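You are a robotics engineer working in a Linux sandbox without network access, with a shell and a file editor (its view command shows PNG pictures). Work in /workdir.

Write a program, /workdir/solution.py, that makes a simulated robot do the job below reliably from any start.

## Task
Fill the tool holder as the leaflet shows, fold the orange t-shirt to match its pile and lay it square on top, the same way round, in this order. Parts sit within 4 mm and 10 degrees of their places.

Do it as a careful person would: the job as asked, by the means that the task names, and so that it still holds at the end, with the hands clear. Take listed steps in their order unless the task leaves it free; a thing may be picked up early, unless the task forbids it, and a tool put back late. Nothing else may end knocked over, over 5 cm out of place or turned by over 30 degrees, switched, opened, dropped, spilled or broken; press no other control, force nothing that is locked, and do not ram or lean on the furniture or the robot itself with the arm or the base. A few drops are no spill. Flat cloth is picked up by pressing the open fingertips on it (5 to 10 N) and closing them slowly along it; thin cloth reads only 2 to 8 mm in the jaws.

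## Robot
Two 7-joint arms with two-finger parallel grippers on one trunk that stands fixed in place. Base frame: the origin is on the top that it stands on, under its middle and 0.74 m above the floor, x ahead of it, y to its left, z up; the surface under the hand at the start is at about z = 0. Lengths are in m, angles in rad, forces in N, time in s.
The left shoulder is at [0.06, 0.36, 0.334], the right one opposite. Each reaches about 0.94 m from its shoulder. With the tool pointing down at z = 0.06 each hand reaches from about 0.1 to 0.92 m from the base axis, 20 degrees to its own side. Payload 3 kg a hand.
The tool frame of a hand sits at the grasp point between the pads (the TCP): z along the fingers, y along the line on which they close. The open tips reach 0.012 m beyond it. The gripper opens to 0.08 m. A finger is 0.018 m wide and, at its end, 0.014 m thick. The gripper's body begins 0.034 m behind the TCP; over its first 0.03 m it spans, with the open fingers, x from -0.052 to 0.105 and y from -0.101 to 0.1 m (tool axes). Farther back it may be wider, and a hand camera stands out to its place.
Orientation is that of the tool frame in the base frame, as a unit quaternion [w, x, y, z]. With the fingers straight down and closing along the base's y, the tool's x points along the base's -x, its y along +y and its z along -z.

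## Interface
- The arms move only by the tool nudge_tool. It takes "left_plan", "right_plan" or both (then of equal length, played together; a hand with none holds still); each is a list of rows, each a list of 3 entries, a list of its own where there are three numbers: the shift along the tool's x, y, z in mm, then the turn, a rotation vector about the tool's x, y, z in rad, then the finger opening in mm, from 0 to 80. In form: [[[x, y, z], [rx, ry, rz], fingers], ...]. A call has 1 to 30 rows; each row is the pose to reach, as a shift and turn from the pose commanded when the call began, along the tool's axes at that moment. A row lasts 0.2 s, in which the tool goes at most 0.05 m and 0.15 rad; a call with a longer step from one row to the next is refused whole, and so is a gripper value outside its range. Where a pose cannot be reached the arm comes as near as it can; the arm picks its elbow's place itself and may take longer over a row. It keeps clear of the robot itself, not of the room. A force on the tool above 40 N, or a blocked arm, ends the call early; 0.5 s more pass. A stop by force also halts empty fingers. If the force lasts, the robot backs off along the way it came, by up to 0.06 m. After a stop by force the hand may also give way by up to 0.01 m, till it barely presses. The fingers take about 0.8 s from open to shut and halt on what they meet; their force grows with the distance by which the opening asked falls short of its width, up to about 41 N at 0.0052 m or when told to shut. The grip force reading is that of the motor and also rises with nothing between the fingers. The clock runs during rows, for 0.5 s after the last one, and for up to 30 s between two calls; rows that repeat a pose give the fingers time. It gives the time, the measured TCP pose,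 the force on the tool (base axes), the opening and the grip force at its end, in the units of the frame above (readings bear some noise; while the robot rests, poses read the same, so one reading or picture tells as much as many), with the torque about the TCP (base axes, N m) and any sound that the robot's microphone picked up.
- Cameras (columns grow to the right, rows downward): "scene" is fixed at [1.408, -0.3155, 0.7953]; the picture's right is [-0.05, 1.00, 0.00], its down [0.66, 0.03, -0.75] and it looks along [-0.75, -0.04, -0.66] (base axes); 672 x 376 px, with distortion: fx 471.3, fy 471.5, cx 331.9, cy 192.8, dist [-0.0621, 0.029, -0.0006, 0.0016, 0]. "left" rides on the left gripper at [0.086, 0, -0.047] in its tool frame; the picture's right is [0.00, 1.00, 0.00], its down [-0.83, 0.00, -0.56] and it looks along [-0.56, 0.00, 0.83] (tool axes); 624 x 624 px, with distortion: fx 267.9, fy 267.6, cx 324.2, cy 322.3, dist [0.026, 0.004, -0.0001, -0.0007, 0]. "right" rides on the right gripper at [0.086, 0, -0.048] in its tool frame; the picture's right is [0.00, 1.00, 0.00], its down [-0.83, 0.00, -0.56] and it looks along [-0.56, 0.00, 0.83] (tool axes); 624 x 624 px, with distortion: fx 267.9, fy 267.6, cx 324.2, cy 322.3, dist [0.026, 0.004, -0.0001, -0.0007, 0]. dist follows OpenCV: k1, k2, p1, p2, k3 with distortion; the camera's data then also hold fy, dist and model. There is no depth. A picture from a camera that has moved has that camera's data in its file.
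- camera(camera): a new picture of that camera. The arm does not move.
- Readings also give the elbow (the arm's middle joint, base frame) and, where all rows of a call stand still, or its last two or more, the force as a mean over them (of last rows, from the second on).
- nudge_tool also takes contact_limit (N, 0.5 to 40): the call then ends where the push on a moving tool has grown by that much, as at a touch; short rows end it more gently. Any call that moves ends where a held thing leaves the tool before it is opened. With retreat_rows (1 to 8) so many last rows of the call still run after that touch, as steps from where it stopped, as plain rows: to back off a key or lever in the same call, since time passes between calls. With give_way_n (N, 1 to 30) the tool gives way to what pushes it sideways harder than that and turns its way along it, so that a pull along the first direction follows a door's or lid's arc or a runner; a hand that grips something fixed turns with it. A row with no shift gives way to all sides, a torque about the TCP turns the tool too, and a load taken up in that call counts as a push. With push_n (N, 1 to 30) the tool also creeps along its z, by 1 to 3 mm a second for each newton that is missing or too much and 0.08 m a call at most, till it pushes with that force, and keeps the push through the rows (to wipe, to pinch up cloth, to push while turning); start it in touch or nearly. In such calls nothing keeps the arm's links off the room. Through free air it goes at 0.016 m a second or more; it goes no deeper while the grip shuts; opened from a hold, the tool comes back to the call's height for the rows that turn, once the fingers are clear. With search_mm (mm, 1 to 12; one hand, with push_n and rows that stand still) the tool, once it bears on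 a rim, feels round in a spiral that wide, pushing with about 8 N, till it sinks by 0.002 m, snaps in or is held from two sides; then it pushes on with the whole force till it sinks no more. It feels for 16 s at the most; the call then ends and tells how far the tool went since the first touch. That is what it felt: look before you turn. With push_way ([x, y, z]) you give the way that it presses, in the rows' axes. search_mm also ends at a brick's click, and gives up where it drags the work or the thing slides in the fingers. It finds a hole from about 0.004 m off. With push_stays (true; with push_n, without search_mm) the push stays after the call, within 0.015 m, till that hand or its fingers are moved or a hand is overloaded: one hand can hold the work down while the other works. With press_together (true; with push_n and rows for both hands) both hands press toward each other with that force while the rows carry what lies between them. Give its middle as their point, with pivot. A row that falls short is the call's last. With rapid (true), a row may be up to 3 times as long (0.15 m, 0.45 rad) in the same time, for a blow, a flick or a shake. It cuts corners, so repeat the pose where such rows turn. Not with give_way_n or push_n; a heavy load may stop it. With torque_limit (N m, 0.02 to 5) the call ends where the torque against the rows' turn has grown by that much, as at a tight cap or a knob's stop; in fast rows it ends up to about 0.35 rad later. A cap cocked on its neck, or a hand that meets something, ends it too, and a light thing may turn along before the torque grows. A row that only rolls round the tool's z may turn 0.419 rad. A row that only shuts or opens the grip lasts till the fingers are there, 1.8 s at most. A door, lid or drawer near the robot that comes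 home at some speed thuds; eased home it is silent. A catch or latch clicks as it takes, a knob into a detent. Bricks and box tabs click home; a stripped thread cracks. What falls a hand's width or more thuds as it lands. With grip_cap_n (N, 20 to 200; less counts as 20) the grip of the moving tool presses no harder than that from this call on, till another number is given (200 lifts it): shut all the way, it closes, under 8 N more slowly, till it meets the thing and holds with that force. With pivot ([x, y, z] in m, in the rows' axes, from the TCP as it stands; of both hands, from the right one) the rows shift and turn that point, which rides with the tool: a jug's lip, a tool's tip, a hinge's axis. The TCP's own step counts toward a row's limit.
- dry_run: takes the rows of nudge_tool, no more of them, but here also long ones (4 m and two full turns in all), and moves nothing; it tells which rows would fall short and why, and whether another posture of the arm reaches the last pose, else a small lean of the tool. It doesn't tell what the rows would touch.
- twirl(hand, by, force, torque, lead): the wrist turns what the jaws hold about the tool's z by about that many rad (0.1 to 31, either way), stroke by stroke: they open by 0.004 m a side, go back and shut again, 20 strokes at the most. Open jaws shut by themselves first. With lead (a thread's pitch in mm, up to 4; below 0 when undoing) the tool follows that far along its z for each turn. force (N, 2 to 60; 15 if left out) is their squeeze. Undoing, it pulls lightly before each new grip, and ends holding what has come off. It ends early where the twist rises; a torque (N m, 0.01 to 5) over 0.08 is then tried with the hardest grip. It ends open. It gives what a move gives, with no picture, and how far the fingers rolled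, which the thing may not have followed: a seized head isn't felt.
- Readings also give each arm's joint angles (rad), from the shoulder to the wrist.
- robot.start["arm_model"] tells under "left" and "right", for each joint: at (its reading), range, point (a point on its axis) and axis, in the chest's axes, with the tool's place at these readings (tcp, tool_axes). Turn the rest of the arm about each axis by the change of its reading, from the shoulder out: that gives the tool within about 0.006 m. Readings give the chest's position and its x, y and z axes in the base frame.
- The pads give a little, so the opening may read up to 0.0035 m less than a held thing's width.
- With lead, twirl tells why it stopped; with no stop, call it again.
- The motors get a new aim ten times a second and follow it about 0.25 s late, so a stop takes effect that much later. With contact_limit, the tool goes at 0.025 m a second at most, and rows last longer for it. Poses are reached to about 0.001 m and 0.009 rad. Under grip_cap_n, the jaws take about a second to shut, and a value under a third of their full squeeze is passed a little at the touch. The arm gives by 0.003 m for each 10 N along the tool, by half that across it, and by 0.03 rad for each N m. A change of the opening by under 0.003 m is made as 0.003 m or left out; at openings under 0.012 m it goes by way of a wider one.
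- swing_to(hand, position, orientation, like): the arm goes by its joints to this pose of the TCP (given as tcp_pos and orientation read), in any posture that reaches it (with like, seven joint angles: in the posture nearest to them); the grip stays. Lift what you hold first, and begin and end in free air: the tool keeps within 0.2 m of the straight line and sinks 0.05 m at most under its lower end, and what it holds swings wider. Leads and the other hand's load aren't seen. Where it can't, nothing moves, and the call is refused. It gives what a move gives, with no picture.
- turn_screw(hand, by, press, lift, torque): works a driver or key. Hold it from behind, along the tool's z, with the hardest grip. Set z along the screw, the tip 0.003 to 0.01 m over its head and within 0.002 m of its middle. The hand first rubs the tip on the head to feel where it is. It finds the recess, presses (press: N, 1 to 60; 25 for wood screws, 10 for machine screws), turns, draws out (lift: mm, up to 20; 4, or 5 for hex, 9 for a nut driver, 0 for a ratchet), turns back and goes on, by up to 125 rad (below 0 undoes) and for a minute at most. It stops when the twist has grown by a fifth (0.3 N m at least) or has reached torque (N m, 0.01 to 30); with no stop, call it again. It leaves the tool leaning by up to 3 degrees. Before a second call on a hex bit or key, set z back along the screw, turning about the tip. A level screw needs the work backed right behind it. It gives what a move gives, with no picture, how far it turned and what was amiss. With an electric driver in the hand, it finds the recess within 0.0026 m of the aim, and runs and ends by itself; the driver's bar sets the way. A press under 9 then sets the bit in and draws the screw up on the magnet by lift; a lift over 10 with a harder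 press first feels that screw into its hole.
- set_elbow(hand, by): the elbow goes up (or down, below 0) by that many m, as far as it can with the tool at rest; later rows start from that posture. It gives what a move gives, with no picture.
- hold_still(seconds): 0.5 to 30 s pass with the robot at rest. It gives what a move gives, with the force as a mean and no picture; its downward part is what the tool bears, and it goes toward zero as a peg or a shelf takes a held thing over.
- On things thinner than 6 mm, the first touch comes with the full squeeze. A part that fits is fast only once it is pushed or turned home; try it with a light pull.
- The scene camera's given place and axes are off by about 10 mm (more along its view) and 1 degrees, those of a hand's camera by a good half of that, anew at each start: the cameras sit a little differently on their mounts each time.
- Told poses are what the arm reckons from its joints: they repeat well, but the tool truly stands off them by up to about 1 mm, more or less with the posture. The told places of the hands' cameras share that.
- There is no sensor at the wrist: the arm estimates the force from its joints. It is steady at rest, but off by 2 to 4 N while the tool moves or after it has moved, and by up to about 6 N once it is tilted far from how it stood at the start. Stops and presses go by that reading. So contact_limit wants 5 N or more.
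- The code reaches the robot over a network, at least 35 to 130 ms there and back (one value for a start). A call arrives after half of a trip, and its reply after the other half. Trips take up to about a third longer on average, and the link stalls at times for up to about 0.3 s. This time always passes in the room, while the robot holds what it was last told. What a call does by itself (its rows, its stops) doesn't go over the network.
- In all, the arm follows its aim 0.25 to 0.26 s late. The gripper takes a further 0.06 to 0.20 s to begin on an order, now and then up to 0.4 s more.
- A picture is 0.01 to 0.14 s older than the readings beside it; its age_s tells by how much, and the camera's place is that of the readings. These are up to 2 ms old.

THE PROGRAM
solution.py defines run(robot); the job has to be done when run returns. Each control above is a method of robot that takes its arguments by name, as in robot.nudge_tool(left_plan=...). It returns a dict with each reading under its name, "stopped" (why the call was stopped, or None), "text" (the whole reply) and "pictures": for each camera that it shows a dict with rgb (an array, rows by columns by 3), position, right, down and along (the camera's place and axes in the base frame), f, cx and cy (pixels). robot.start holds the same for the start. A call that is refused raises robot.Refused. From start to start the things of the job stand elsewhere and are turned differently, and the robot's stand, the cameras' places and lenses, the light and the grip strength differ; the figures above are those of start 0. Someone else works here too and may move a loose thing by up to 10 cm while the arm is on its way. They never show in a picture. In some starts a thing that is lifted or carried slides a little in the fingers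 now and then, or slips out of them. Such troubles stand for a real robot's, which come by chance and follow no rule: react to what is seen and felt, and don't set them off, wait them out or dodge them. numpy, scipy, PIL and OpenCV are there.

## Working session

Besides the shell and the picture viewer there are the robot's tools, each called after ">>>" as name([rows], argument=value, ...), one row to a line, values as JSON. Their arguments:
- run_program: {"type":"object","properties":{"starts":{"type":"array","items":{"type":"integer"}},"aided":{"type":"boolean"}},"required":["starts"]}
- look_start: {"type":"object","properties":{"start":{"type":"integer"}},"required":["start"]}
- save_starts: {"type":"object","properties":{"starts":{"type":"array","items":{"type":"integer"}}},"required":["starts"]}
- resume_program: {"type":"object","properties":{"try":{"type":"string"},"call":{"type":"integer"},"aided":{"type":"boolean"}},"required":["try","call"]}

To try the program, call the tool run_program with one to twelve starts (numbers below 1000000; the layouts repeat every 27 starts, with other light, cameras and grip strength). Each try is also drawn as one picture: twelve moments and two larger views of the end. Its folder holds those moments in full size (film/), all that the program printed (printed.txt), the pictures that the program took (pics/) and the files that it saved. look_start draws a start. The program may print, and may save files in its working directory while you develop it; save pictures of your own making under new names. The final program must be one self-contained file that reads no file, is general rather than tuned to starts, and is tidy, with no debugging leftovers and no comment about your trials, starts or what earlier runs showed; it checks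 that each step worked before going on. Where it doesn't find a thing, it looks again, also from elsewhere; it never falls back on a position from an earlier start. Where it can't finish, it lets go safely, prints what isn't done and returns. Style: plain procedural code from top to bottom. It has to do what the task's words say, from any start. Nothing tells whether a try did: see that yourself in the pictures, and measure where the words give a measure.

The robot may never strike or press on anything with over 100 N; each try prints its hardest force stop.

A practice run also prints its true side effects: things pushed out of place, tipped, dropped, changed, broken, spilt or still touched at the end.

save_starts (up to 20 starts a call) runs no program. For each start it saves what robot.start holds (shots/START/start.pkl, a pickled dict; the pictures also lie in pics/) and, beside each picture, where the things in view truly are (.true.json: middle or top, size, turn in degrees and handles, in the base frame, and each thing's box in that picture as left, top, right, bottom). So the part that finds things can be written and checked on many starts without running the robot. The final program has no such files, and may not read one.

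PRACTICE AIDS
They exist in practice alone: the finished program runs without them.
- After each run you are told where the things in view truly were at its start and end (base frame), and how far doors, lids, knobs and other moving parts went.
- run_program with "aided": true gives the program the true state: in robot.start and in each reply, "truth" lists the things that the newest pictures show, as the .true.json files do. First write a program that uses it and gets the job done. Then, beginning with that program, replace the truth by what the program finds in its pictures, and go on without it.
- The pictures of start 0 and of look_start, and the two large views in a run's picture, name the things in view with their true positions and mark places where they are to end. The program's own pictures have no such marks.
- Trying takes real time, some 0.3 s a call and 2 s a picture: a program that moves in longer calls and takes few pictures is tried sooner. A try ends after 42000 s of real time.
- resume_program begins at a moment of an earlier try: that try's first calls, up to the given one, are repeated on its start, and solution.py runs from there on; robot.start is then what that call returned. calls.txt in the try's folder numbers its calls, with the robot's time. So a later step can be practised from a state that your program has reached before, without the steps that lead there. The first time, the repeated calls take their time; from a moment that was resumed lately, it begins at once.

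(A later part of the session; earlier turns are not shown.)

>>> run_program(starts=[103,107,108,109,111,112,113,114,117,119,124,126])

```text
start 103: the program ran to its end; ended at 631 s after 398 calls; force stops 0; side effects: none; picture: runs/074_start103/film.png
truly, at the start (base frame, m): chalk reel middle [0.919, -0.308, 0.016], turned 129.0 degrees; pocket tape middle [0.848, -0.377, 0.015], turned 134.0 degrees; plumb bob middle [0.801, -0.303, 0.013], turned 134.0 degrees; white crayon middle [0.754, -0.245, 0.009], turned 127.0 degrees; black crayon middle [0.744, -0.176, 0.009], turned 147.0 degrees; chalk flask middle [0.923, -0.422, 0.051], turned 128.0 degrees; orange t-shirt middle [0.453, -0.155, 0.002], its own corners (two of the hem, then the upper outer ends) [[0.508, 0.158, 0.002], [0.766, -0.1, 0.003], [0.558, -0.439, 0.003], [0.169, -0.051, 0.003]], the middle of its top edge [0.295, -0.313, 0.002], 100% lying open; tool holder leaflet middle [0.559, -0.674, 0.133], turned 139.0 degrees
truly, at the end (base frame, m): chalk reel middle [0.801, -0.46, 0.053], turned 135.0 degrees; pocket tape middle [0.721, -0.382, 0.052], turned -54.0 degrees; plumb bob middle [0.704, -0.478, 0.049], turned -29.0 degrees; white crayon middle [0.775, -0.548, 0.064], turned -3.0 degrees; black crayon middle [0.742, -0.515, 0.064], turned -3.0 degrees; chalk flask middle [0.661, -0.435, 0.059], turned 64.0 degrees; orange t-shirt middle [0.179, 0.152, 0.053], its own corners (two of the hem, then the upper outer ends) [[0.133, 0.042, 0.051], [0.088, 0.091, 0.056], [0.112, 0.199, 0.05], [0.131, 0.149, 0.067]], the middle of its top edge [0.11, 0.06, 0.05], 27% lying open; folded orange t-shirt middle [0.161, 0.161, 0.031], turned 142.0 degrees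; folded orange t-shirt middle [0.167, 0.155, 0.01], turned 140.0 degrees
Stopped: the shirt does not lie square on the pile. Not done: laying it on the pile.

start 107: the program ran to its end; ended at 553 s after 335 calls; force stops 0; side effects: none; picture: runs/074_start107/film.png
truly, at the start (base frame, m): chalk reel middle [0.9, -0.321, 0.016], turned 135.0 degrees; pocket tape middle [0.841, -0.413, 0.015], turned 124.0 degrees; plumb bob middle [0.755, -0.328, 0.013], turned 142.0 degrees; white crayon middle [0.726, -0.279, 0.009], turned 142.0 degrees; black crayon middle [0.653, -0.243, 0.009], turned 140.0 degrees; chalk flask middle [0.899, -0.452, 0.051], turned 115.0 degrees; orange t-shirt middle [0.418, -0.19, 0.002], its own corners (two of the hem, then the upper outer ends) [[0.473, 0.122, 0.002], [0.73, -0.136, 0.003], [0.522, -0.474, 0.003], [0.134, -0.086, 0.003]], the middle of its top edge [0.259, -0.349, 0.002], 100% lying open
truly, at the end (base frame, m): chalk reel middle [0.766, -0.496, 0.053], turned 135.0 degrees; pocket tape middle [0.685, -0.416, 0.052], turned -79.0 degrees; plumb bob middle [0.668, -0.512, 0.049], turned 0.0 degrees; white crayon middle [0.738, -0.583, 0.064], turned -3.0 degrees; black crayon middle [0.706, -0.549, 0.064], turned -4.0 degrees; chalk flask middle [0.625, -0.471, 0.059], turned 16.0 degrees; orange t-shirt middle [0.157, 0.169, 0.054], its own corners (two of the hem, then the upper outer ends) [[0.057, 0.103, 0.049], [0.049, 0.158, 0.057], [0.112, 0.219, 0.052], [0.157, 0.133, 0.049]], the middle of its top edge [0.054, 0.128, 0.048], 27% lying open; folded orange t-shirt middle [0.157, 0.17, 0.031], turned 116.0 degrees; folded orange t-shirt middle [0.161, 0.167, 0.01],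 turned 113.0 degrees
The holder is filled and the shirt lies folded on its pile.

start 108: the program ran to its end; ended at 535 s after 331 calls; force stops 0; side effects: none; picture: runs/074_start108/film.png
truly, at the start (base frame, m): chalk reel middle [0.889, -0.318, 0.016], turned 146.0 degrees; pocket tape middle [0.819, -0.397, 0.015], turned 154.0 degrees; plumb bob middle [0.751, -0.326, 0.013], turned 144.0 degrees; white crayon middle [0.712, -0.28, 0.009], turned 130.0 degrees; black crayon middle [0.705, -0.201, 0.009], turned 123.0 degrees; chalk flask middle [0.895, -0.466, 0.051], turned 118.0 degrees; orange t-shirt middle [0.418, -0.19, 0.002], its own corners (two of the hem, then the upper outer ends) [[0.473, 0.122, 0.002], [0.73, -0.136, 0.003], [0.522, -0.474, 0.003], [0.134, -0.086, 0.003]], the middle of its top edge [0.26, -0.349, 0.002], 100% lying open; tool holder leaflet middle [0.633, -0.743, 0.133], turned 149.0 degrees
truly, at the end (base frame, m): chalk reel middle [0.765, -0.498, 0.053], turned 135.0 degrees; pocket tape middle [0.687, -0.418, 0.052], turned 167.0 degrees; plumb bob middle [0.669, -0.512, 0.049], turned -43.0 degrees; white crayon middle [0.739, -0.584, 0.064], turned -19.0 degrees; black crayon middle [0.705, -0.551, 0.064], turned -3.0 degrees; chalk flask middle [0.625, -0.471, 0.059], turned 90.0 degrees; orange t-shirt middle [0.216, 0.212, 0.054], its own corners (two of the hem, then the upper outer ends) [[0.157, 0.115, 0.051], [0.113, 0.165, 0.051], [0.158, 0.266, 0.052], [0.163, 0.214, 0.066]], the middle of its top edge [0.137, 0.132, 0.056], 27% lying open; folded orange t-shirt middle [0.205, 0.213, 0.031], turned 135.0 degrees; folded orange t-shirt middle [0.209, 0.213, 0.01],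 turned 133.0 degrees
The holder is filled and the shirt lies folded on its pile.

start 109: the program ran to its end; ended at 607 s after 387 calls; force stops 1, the hardest at 40 N; side effects: none; picture: runs/074_start109/film.png
truly, at the start (base frame, m): chalk reel middle [0.921, -0.351, 0.016], turned 121.0 degrees; pocket tape middle [0.82, -0.408, 0.015], turned 146.0 degrees; plumb bob middle [0.765, -0.315, 0.013], turned 134.0 degrees; white crayon middle [0.716, -0.288, 0.009], turned 134.0 degrees; black crayon middle [0.665, -0.28, 0.009], turned 128.0 degrees; chalk flask middle [0.886, -0.477, 0.051], turned 122.0 degrees; orange t-shirt middle [0.418, -0.19, 0.002], its own corners (two of the hem, then the upper outer ends) [[0.473, 0.122, 0.002], [0.73, -0.136, 0.003], [0.522, -0.474, 0.003], [0.134, -0.086, 0.003]], the middle of its top edge [0.259, -0.349, 0.002], 100% lying open
truly, at the end (base frame, m): chalk reel middle [0.766, -0.497, 0.053], turned 136.0 degrees; pocket tape middle [0.685, -0.418, 0.052], turned -114.0 degrees; plumb bob middle [0.67, -0.512, 0.049], turned -42.0 degrees; white crayon middle [0.739, -0.584, 0.064], turned 6.0 degrees; black crayon middle [0.706, -0.55, 0.064], turned -11.0 degrees; chalk flask middle [0.625, -0.471, 0.059], turned 93.0 degrees; orange t-shirt middle [0.182, 0.16, 0.053], its own corners (two of the hem, then the upper outer ends) [[0.068, 0.059, 0.05], [0.034, 0.123, 0.059], [0.133, 0.193, 0.052], [0.153, 0.179, 0.059]], the middle of its top edge [0.114, 0.114, 0.056], 29% lying open; folded orange t-shirt middle [0.169, 0.154, 0.031], turned 123.0 degrees; folded orange t-shirt middle [0.169, 0.156, 0.01], turned 121.0 degrees
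The holder is filled and the shirt lies folded on its pile.

start 111: the program ran to its end; ended at 530 s after 334 calls; force stops 0; side effects: none; picture: runs/074_start111/film.png
truly, at the start (base frame, m): chalk reel middle [0.875, -0.331, 0.016], turned 138.0 degrees; pocket tape middle [0.825, -0.422, 0.015], turned 147.0 degrees; plumb bob middle [0.768, -0.311, 0.013], turned 125.0 degrees; white crayon middle [0.749, -0.253, 0.009], turned 130.0 degrees; black crayon middle [0.645, -0.344, 0.009], turned 133.0 degrees; chalk flask middle [0.867, -0.498, 0.051], turned 106.0 degrees; orange t-shirt middle [0.418, -0.19, 0.002], its own corners (two of the hem, then the upper outer ends) [[0.473, 0.122, 0.002], [0.73, -0.136, 0.003], [0.522, -0.474, 0.003], [0.134, -0.086, 0.003]], the middle of its top edge [0.259, -0.349, 0.002], 100% lying open; tool holder leaflet middle [0.578, -0.757, 0.133], turned 131.0 degrees
truly, at the end (base frame, m): chalk reel middle [0.766, -0.496, 0.053], turned 134.0 degrees; pocket tape middle [0.686, -0.417, 0.052], turned 170.0 degrees; plumb bob middle [0.667, -0.515, 0.049], turned -44.0 degrees; white crayon middle [0.739, -0.584, 0.064], turned -8.0 degrees; black crayon middle [0.706, -0.55, 0.064], turned -11.0 degrees; chalk flask middle [0.626, -0.471, 0.059], turned 89.0 degrees; orange t-shirt middle [0.179, 0.14, 0.054], its own corners (two of the hem, then the upper outer ends) [[0.101, 0.055, 0.05], [0.075, 0.098, 0.051], [0.146, 0.2, 0.05], [0.214, 0.083, 0.05]], the middle of its top edge [0.082, 0.082, 0.049], 28% lying open; folded orange t-shirt middle [0.178, 0.14, 0.031], turned 127.0 degrees; folded orange t-shirt middle [0.177, 0.144, 0.01], turned 124.0 degrees
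The holder is filled and the shirt lies folded on its pile.

start 112: the program ran to its end; ended at 527 s after 327 calls; force stops 0; side effects: none; picture: runs/074_start112/film.png
truly, at the start (base frame, m): chalk reel middle [0.917, -0.369, 0.016], turned 139.0 degrees; pocket tape middle [0.826, -0.398, 0.015], turned 112.0 degrees; plumb bob middle [0.774, -0.309, 0.013], turned 143.0 degrees; white crayon middle [0.713, -0.285, 0.009], turned 137.0 degrees; black crayon middle [0.685, -0.227, 0.009], turned 123.0 degrees; chalk flask middle [0.882, -0.496, 0.051], turned 157.0 degrees; orange t-shirt middle [0.418, -0.19, 0.002], its own corners (two of the hem, then the upper outer ends) [[0.473, 0.122, 0.002], [0.73, -0.136, 0.003], [0.522, -0.474, 0.003], [0.134, -0.086, 0.003]], the middle of its top edge [0.259, -0.349, 0.002], 100% lying open; tool holder leaflet middle [0.477, -0.733, 0.133], turned 142.0 degrees
truly, at the end (base frame, m): chalk reel middle [0.766, -0.496, 0.053], turned 135.0 degrees; pocket tape middle [0.686, -0.418, 0.052], turned 109.0 degrees; plumb bob middle [0.667, -0.515, 0.049], turned -44.0 degrees; white crayon middle [0.739, -0.583, 0.064], turned -19.0 degrees; black crayon middle [0.706, -0.551, 0.064], turned -11.0 degrees; chalk flask middle [0.626, -0.471, 0.059], turned 103.0 degrees; orange t-shirt middle [0.171, 0.162, 0.053], its own corners (two of the hem, then the upper outer ends) [[0.069, 0.087, 0.048], [0.048, 0.171, 0.051], [0.151, 0.228, 0.05], [0.209, 0.101, 0.05]], the middle of its top edge [0.065, 0.128, 0.048], 28% lying open; folded orange t-shirt middle [0.173, 0.157, 0.031], turned 114.0 degrees; folded orange t-shirt middle [0.179, 0.153, 0.01], turned 111.0 degrees
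The holder is filled and the shirt lies folded on its pile.

start 113: the program ran to its end; ended at 582 s after 370 calls; force stops 0; side effects: none; picture: runs/074_start113/film.png
truly, at the start (base frame, m): chalk reel middle [0.891, -0.337, 0.016], turned 147.0 degrees; pocket tape middle [0.812, -0.389, 0.015], turned 144.0 degrees; plumb bob middle [0.76, -0.316, 0.013], turned 138.0 degrees; white crayon middle [0.713, -0.276, 0.009], turned 137.0 degrees; black crayon middle [0.634, -0.296, 0.009], turned 135.0 degrees; chalk flask middle [0.874, -0.427, 0.051], turned 129.0 degrees; orange t-shirt middle [0.418, -0.19, 0.002], its own corners (two of the hem, then the upper outer ends) [[0.473, 0.122, 0.002], [0.73, -0.136, 0.003], [0.522, -0.474, 0.003], [0.134, -0.086, 0.003]], the middle of its top edge [0.259, -0.349, 0.002], 100% lying open; tool holder leaflet middle [0.521, -0.744, 0.133], turned 118.0 degrees
truly, at the end (base frame, m): chalk reel middle [0.766, -0.496, 0.053], turned 135.0 degrees; pocket tape middle [0.687, -0.417, 0.052], turned 151.0 degrees; plumb bob middle [0.667, -0.513, 0.049], turned 0.0 degrees; white crayon middle [0.74, -0.584, 0.064], turned -3.0 degrees; black crayon middle [0.706, -0.551, 0.064], turned -4.0 degrees; chalk flask middle [0.627, -0.471, 0.059], turned 99.0 degrees; orange t-shirt middle [0.167, 0.165, 0.053], its own corners (two of the hem, then the upper outer ends) [[0.089, 0.082, 0.051], [0.06, 0.151, 0.056], [0.15, 0.112, 0.05], [0.115, 0.176, 0.061]], the middle of its top edge [0.057, 0.114, 0.047], 28% lying open; folded orange t-shirt middle [0.168, 0.157, 0.031], turned 120.0 degrees; folded orange t-shirt middle [0.171, 0.156, 0.01], turned 118.0 degrees
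The holder is filled and the shirt lies folded on its pile.

start 114: the program ran to its end; ended at 623 s after 383 calls; force stops 0; side effects: none; picture: runs/074_start114/film.png
truly, at the start (base frame, m): chalk reel middle [0.949, -0.332, 0.016], turned 126.0 degrees; pocket tape middle [0.844, -0.376, 0.015], turned 126.0 degrees; plumb bob middle [0.795, -0.298, 0.013], turned 125.0 degrees; white crayon middle [0.74, -0.251, 0.009], turned 135.0 degrees; black crayon middle [0.676, -0.253, 0.009], turned 134.0 degrees; chalk flask middle [0.918, -0.465, 0.051], turned 134.0 degrees; orange t-shirt middle [0.453, -0.155, 0.002], its own corners (two of the hem, then the upper outer ends) [[0.508, 0.158, 0.002], [0.766, -0.1, 0.003], [0.558, -0.439, 0.003], [0.169, -0.051, 0.003]], the middle of its top edge [0.295, -0.313, 0.002], 100% lying open; tool holder leaflet middle [0.66, -0.696, 0.133], turned 141.0 degrees
truly, at the end (base frame, m): chalk reel middle [0.802, -0.462, 0.053], turned 135.0 degrees; pocket tape middle [0.722, -0.382, 0.052], turned -88.0 degrees; plumb bob middle [0.703, -0.476, 0.049], turned 0.0 degrees; white crayon middle [0.774, -0.549, 0.064], turned -3.0 degrees; black crayon middle [0.741, -0.516, 0.064], turned -13.0 degrees; chalk flask middle [0.66, -0.435, 0.059], turned 89.0 degrees; orange t-shirt middle [0.169, 0.15, 0.054], its own corners (two of the hem, then the upper outer ends) [[0.13, 0.045, 0.051], [0.069, 0.089, 0.056], [0.109, 0.159, 0.05], [0.212, 0.109, 0.052]], the middle of its top edge [0.087, 0.069, 0.049], 28% lying open; folded orange t-shirt middle [0.157, 0.155, 0.031], turned 145.0 degrees; folded orange t-shirt middle [0.165, 0.147, 0.01], turned 142.0 degrees
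The holder is filled and the shirt lies folded on its pile.

start 117: the program ran to its end; ended at 628 s after 372 calls; force stops 0; side effects: none; picture: runs/074_start117/film.png
truly, at the start (base frame, m): chalk reel middle [0.866, -0.312, 0.016], turned 130.0 degrees; pocket tape middle [0.817, -0.407, 0.015], turned 144.0 degrees; plumb bob middle [0.759, -0.342, 0.013], turned 129.0 degrees; white crayon middle [0.686, -0.307, 0.009], turned 131.0 degrees; black crayon middle [0.668, -0.236, 0.009], turned 139.0 degrees; chalk flask middle [0.886, -0.482, 0.051], turned 151.0 degrees; orange t-shirt middle [0.418, -0.19, 0.002], its own corners (two of the hem, then the upper outer ends) [[0.473, 0.122, 0.002], [0.73, -0.136, 0.003], [0.522, -0.474, 0.003], [0.134, -0.086, 0.003]], the middle of its top edge [0.26, -0.349, 0.002], 100% lying open; tool holder leaflet middle [0.567, -0.733, 0.133], turned 127.0 degrees
truly, at the end (base frame, m): chalk reel middle [0.766, -0.496, 0.053], turned 136.0 degrees; pocket tape middle [0.686, -0.418, 0.052], turned 111.0 degrees; plumb bob middle [0.667, -0.512, 0.049], turned 0.0 degrees; white crayon middle [0.739, -0.583, 0.064], turned -26.0 degrees; black crayon middle [0.706, -0.55, 0.064], turned 109.0 degrees; chalk flask middle [0.626, -0.472, 0.059], turned 118.0 degrees; orange t-shirt middle [0.181, 0.139, 0.053], its own corners (two of the hem, then the upper outer ends) [[0.145, 0.023, 0.058], [0.1, 0.059, 0.058], [0.147, 0.169, 0.051], [0.168, 0.143, 0.046]], the middle of its top edge [0.123, 0.043, 0.054], 27% lying open; folded orange t-shirt middle [0.168, 0.142, 0.031], turned 150.0 degrees; folded orange t-shirt middle [0.176, 0.136, 0.01], turned 147.0 degrees
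The holder is filled and the shirt lies folded on its pile.

start 119: the program ran to its end; ended at 617 s after 386 calls; force stops 0; side effects: none; picture: runs/074_start119/film.png
truly, at the start (base frame, m): chalk reel middle [0.9, -0.365, 0.016], turned 123.0 degrees; pocket tape middle [0.798, -0.385, 0.015], turned 141.0 degrees; plumb bob middle [0.785, -0.292, 0.013], turned 140.0 degrees; white crayon middle [0.729, -0.274, 0.009], turned 132.0 degrees; black crayon middle [0.624, -0.295, 0.009], turned 116.0 degrees; chalk flask middle [0.878, -0.486, 0.051], turned 130.0 degrees; orange t-shirt middle [0.418, -0.19, 0.002], its own corners (two of the hem, then the upper outer ends) [[0.473, 0.122, 0.002], [0.73, -0.136, 0.003], [0.522, -0.474, 0.003], [0.134, -0.086, 0.003]], the middle of its top edge [0.26, -0.349, 0.002], 100% lying open
truly, at the end (base frame, m): chalk reel middle [0.766, -0.498, 0.053], turned 136.0 degrees; pocket tape middle [0.686, -0.419, 0.052], turned -172.0 degrees; plumb bob middle [0.667, -0.511, 0.048], turned -14.0 degrees; white crayon middle [0.74, -0.584, 0.064], turned -3.0 degrees; black crayon middle [0.706, -0.551, 0.064], turned -11.0 degrees; chalk flask middle [0.626, -0.471, 0.059], turned 90.0 degrees; orange t-shirt middle [0.179, 0.182, 0.053], its own corners (two of the hem, then the upper outer ends) [[0.096, 0.092, 0.051], [0.063, 0.17, 0.052], [0.162, 0.151, 0.046], [0.132, 0.197, 0.052]], the middle of its top edge [0.069, 0.144, 0.049], 28% lying open; folded orange t-shirt middle [0.176, 0.186, 0.031], turned 120.0 degrees; folded orange t-shirt middle [0.178, 0.186, 0.01], turned 117.0 degrees
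The holder is filled and the shirt lies folded on its pile.

start 124: the program ran to its end; ended at 559 s after 335 calls; force stops 0; side effects: none; picture: runs/074_start124/film.png
truly, at the start (base frame, m): chalk reel middle [0.907, -0.341, 0.016], turned 130.0 degrees; pocket tape middle [0.83, -0.376, 0.015], turned 130.0 degrees; plumb bob middle [0.762, -0.335, 0.013], turned 133.0 degrees; white crayon middle [0.69, -0.322, 0.009], turned 134.0 degrees; black crayon middle [0.648, -0.254, 0.009], turned 130.0 degrees; chalk flask middle [0.866, -0.433, 0.051], turned 132.0 degrees; orange t-shirt middle [0.418, -0.19, 0.002], its own corners (two of the hem, then the upper outer ends) [[0.473, 0.122, 0.002], [0.73, -0.136, 0.003], [0.522, -0.474, 0.003], [0.134, -0.086, 0.003]], the middle of its top edge [0.259, -0.349, 0.002], 100% lying open; tool holder leaflet middle [0.568, -0.758, 0.133], turned 133.0 degrees
truly, at the end (base frame, m): chalk reel middle [0.765, -0.497, 0.053], turned 136.0 degrees; pocket tape middle [0.685, -0.417, 0.052], turned 158.0 degrees; plumb bob middle [0.668, -0.513, 0.049], turned -43.0 degrees; white crayon middle [0.74, -0.584, 0.064], turned -2.0 degrees; black crayon middle [0.705, -0.551, 0.064], turned -3.0 degrees; chalk flask middle [0.626, -0.472, 0.059], turned 115.0 degrees; orange t-shirt middle [0.19, 0.148, 0.054], its own corners (two of the hem, then the upper outer ends) [[0.167, 0.029, 0.05], [0.103, 0.061, 0.06], [0.154, 0.152, 0.05], [0.14, 0.145, 0.061]], the middle of its top edge [0.122, 0.056, 0.054], 27% lying open; folded orange t-shirt middle [0.187, 0.146, 0.031], turned 154.0 degrees; folded orange t-shirt middle [0.195, 0.141, 0.01], turned 151.0 degrees
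The holder is filled and the shirt lies folded on its pile.

start 126: the program ran to its end; ended at 625 s after 376 calls; force stops 0; side effects: none; picture: runs/074_start126/film.png
truly, at the start (base frame, m): chalk reel middle [0.895, -0.321, 0.016], turned 125.0 degrees; pocket tape middle [0.823, -0.41, 0.015], turned 141.0 degrees; plumb bob middle [0.765, -0.347, 0.013], turned 135.0 degrees; white crayon middle [0.736, -0.306, 0.009], turned 141.0 degrees; black crayon middle [0.704, -0.221, 0.009], turned 107.0 degrees; chalk flask middle [0.907, -0.448, 0.051], turned 128.0 degrees; orange t-shirt middle [0.418, -0.19, 0.002], its own corners (two of the hem, then the upper outer ends) [[0.473, 0.122, 0.002], [0.73, -0.136, 0.003], [0.522, -0.474, 0.003], [0.134, -0.086, 0.003]], the middle of its top edge [0.259, -0.349, 0.002], 100% lying open
truly, at the end (base frame, m): chalk reel middle [0.766, -0.497, 0.053], turned 135.0 degrees; pocket tape middle [0.687, -0.417, 0.052], turned 166.0 degrees; plumb bob middle [0.669, -0.512, 0.049], turned -30.0 degrees; white crayon middle [0.738, -0.584, 0.064], turned -3.0 degrees; black crayon middle [0.705, -0.55, 0.064], turned -4.0 degrees; chalk flask middle [0.625, -0.47, 0.059], turned 97.0 degrees; orange t-shirt middle [0.149, 0.175, 0.053], its own corners (two of the hem, then the upper outer ends) [[0.05, 0.11, 0.049], [0.042, 0.161, 0.049], [0.127, 0.198, 0.046], [0.103, 0.212, 0.055]], the middle of its top edge [0.039, 0.14, 0.049], 27% lying open; folded orange t-shirt middle [0.156, 0.168, 0.031], turned 115.0 degrees; folded orange t-shirt middle [0.16, 0.164, 0.01], turned 112.0 degrees
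The holder is filled and the shirt lies folded on its pile.
```

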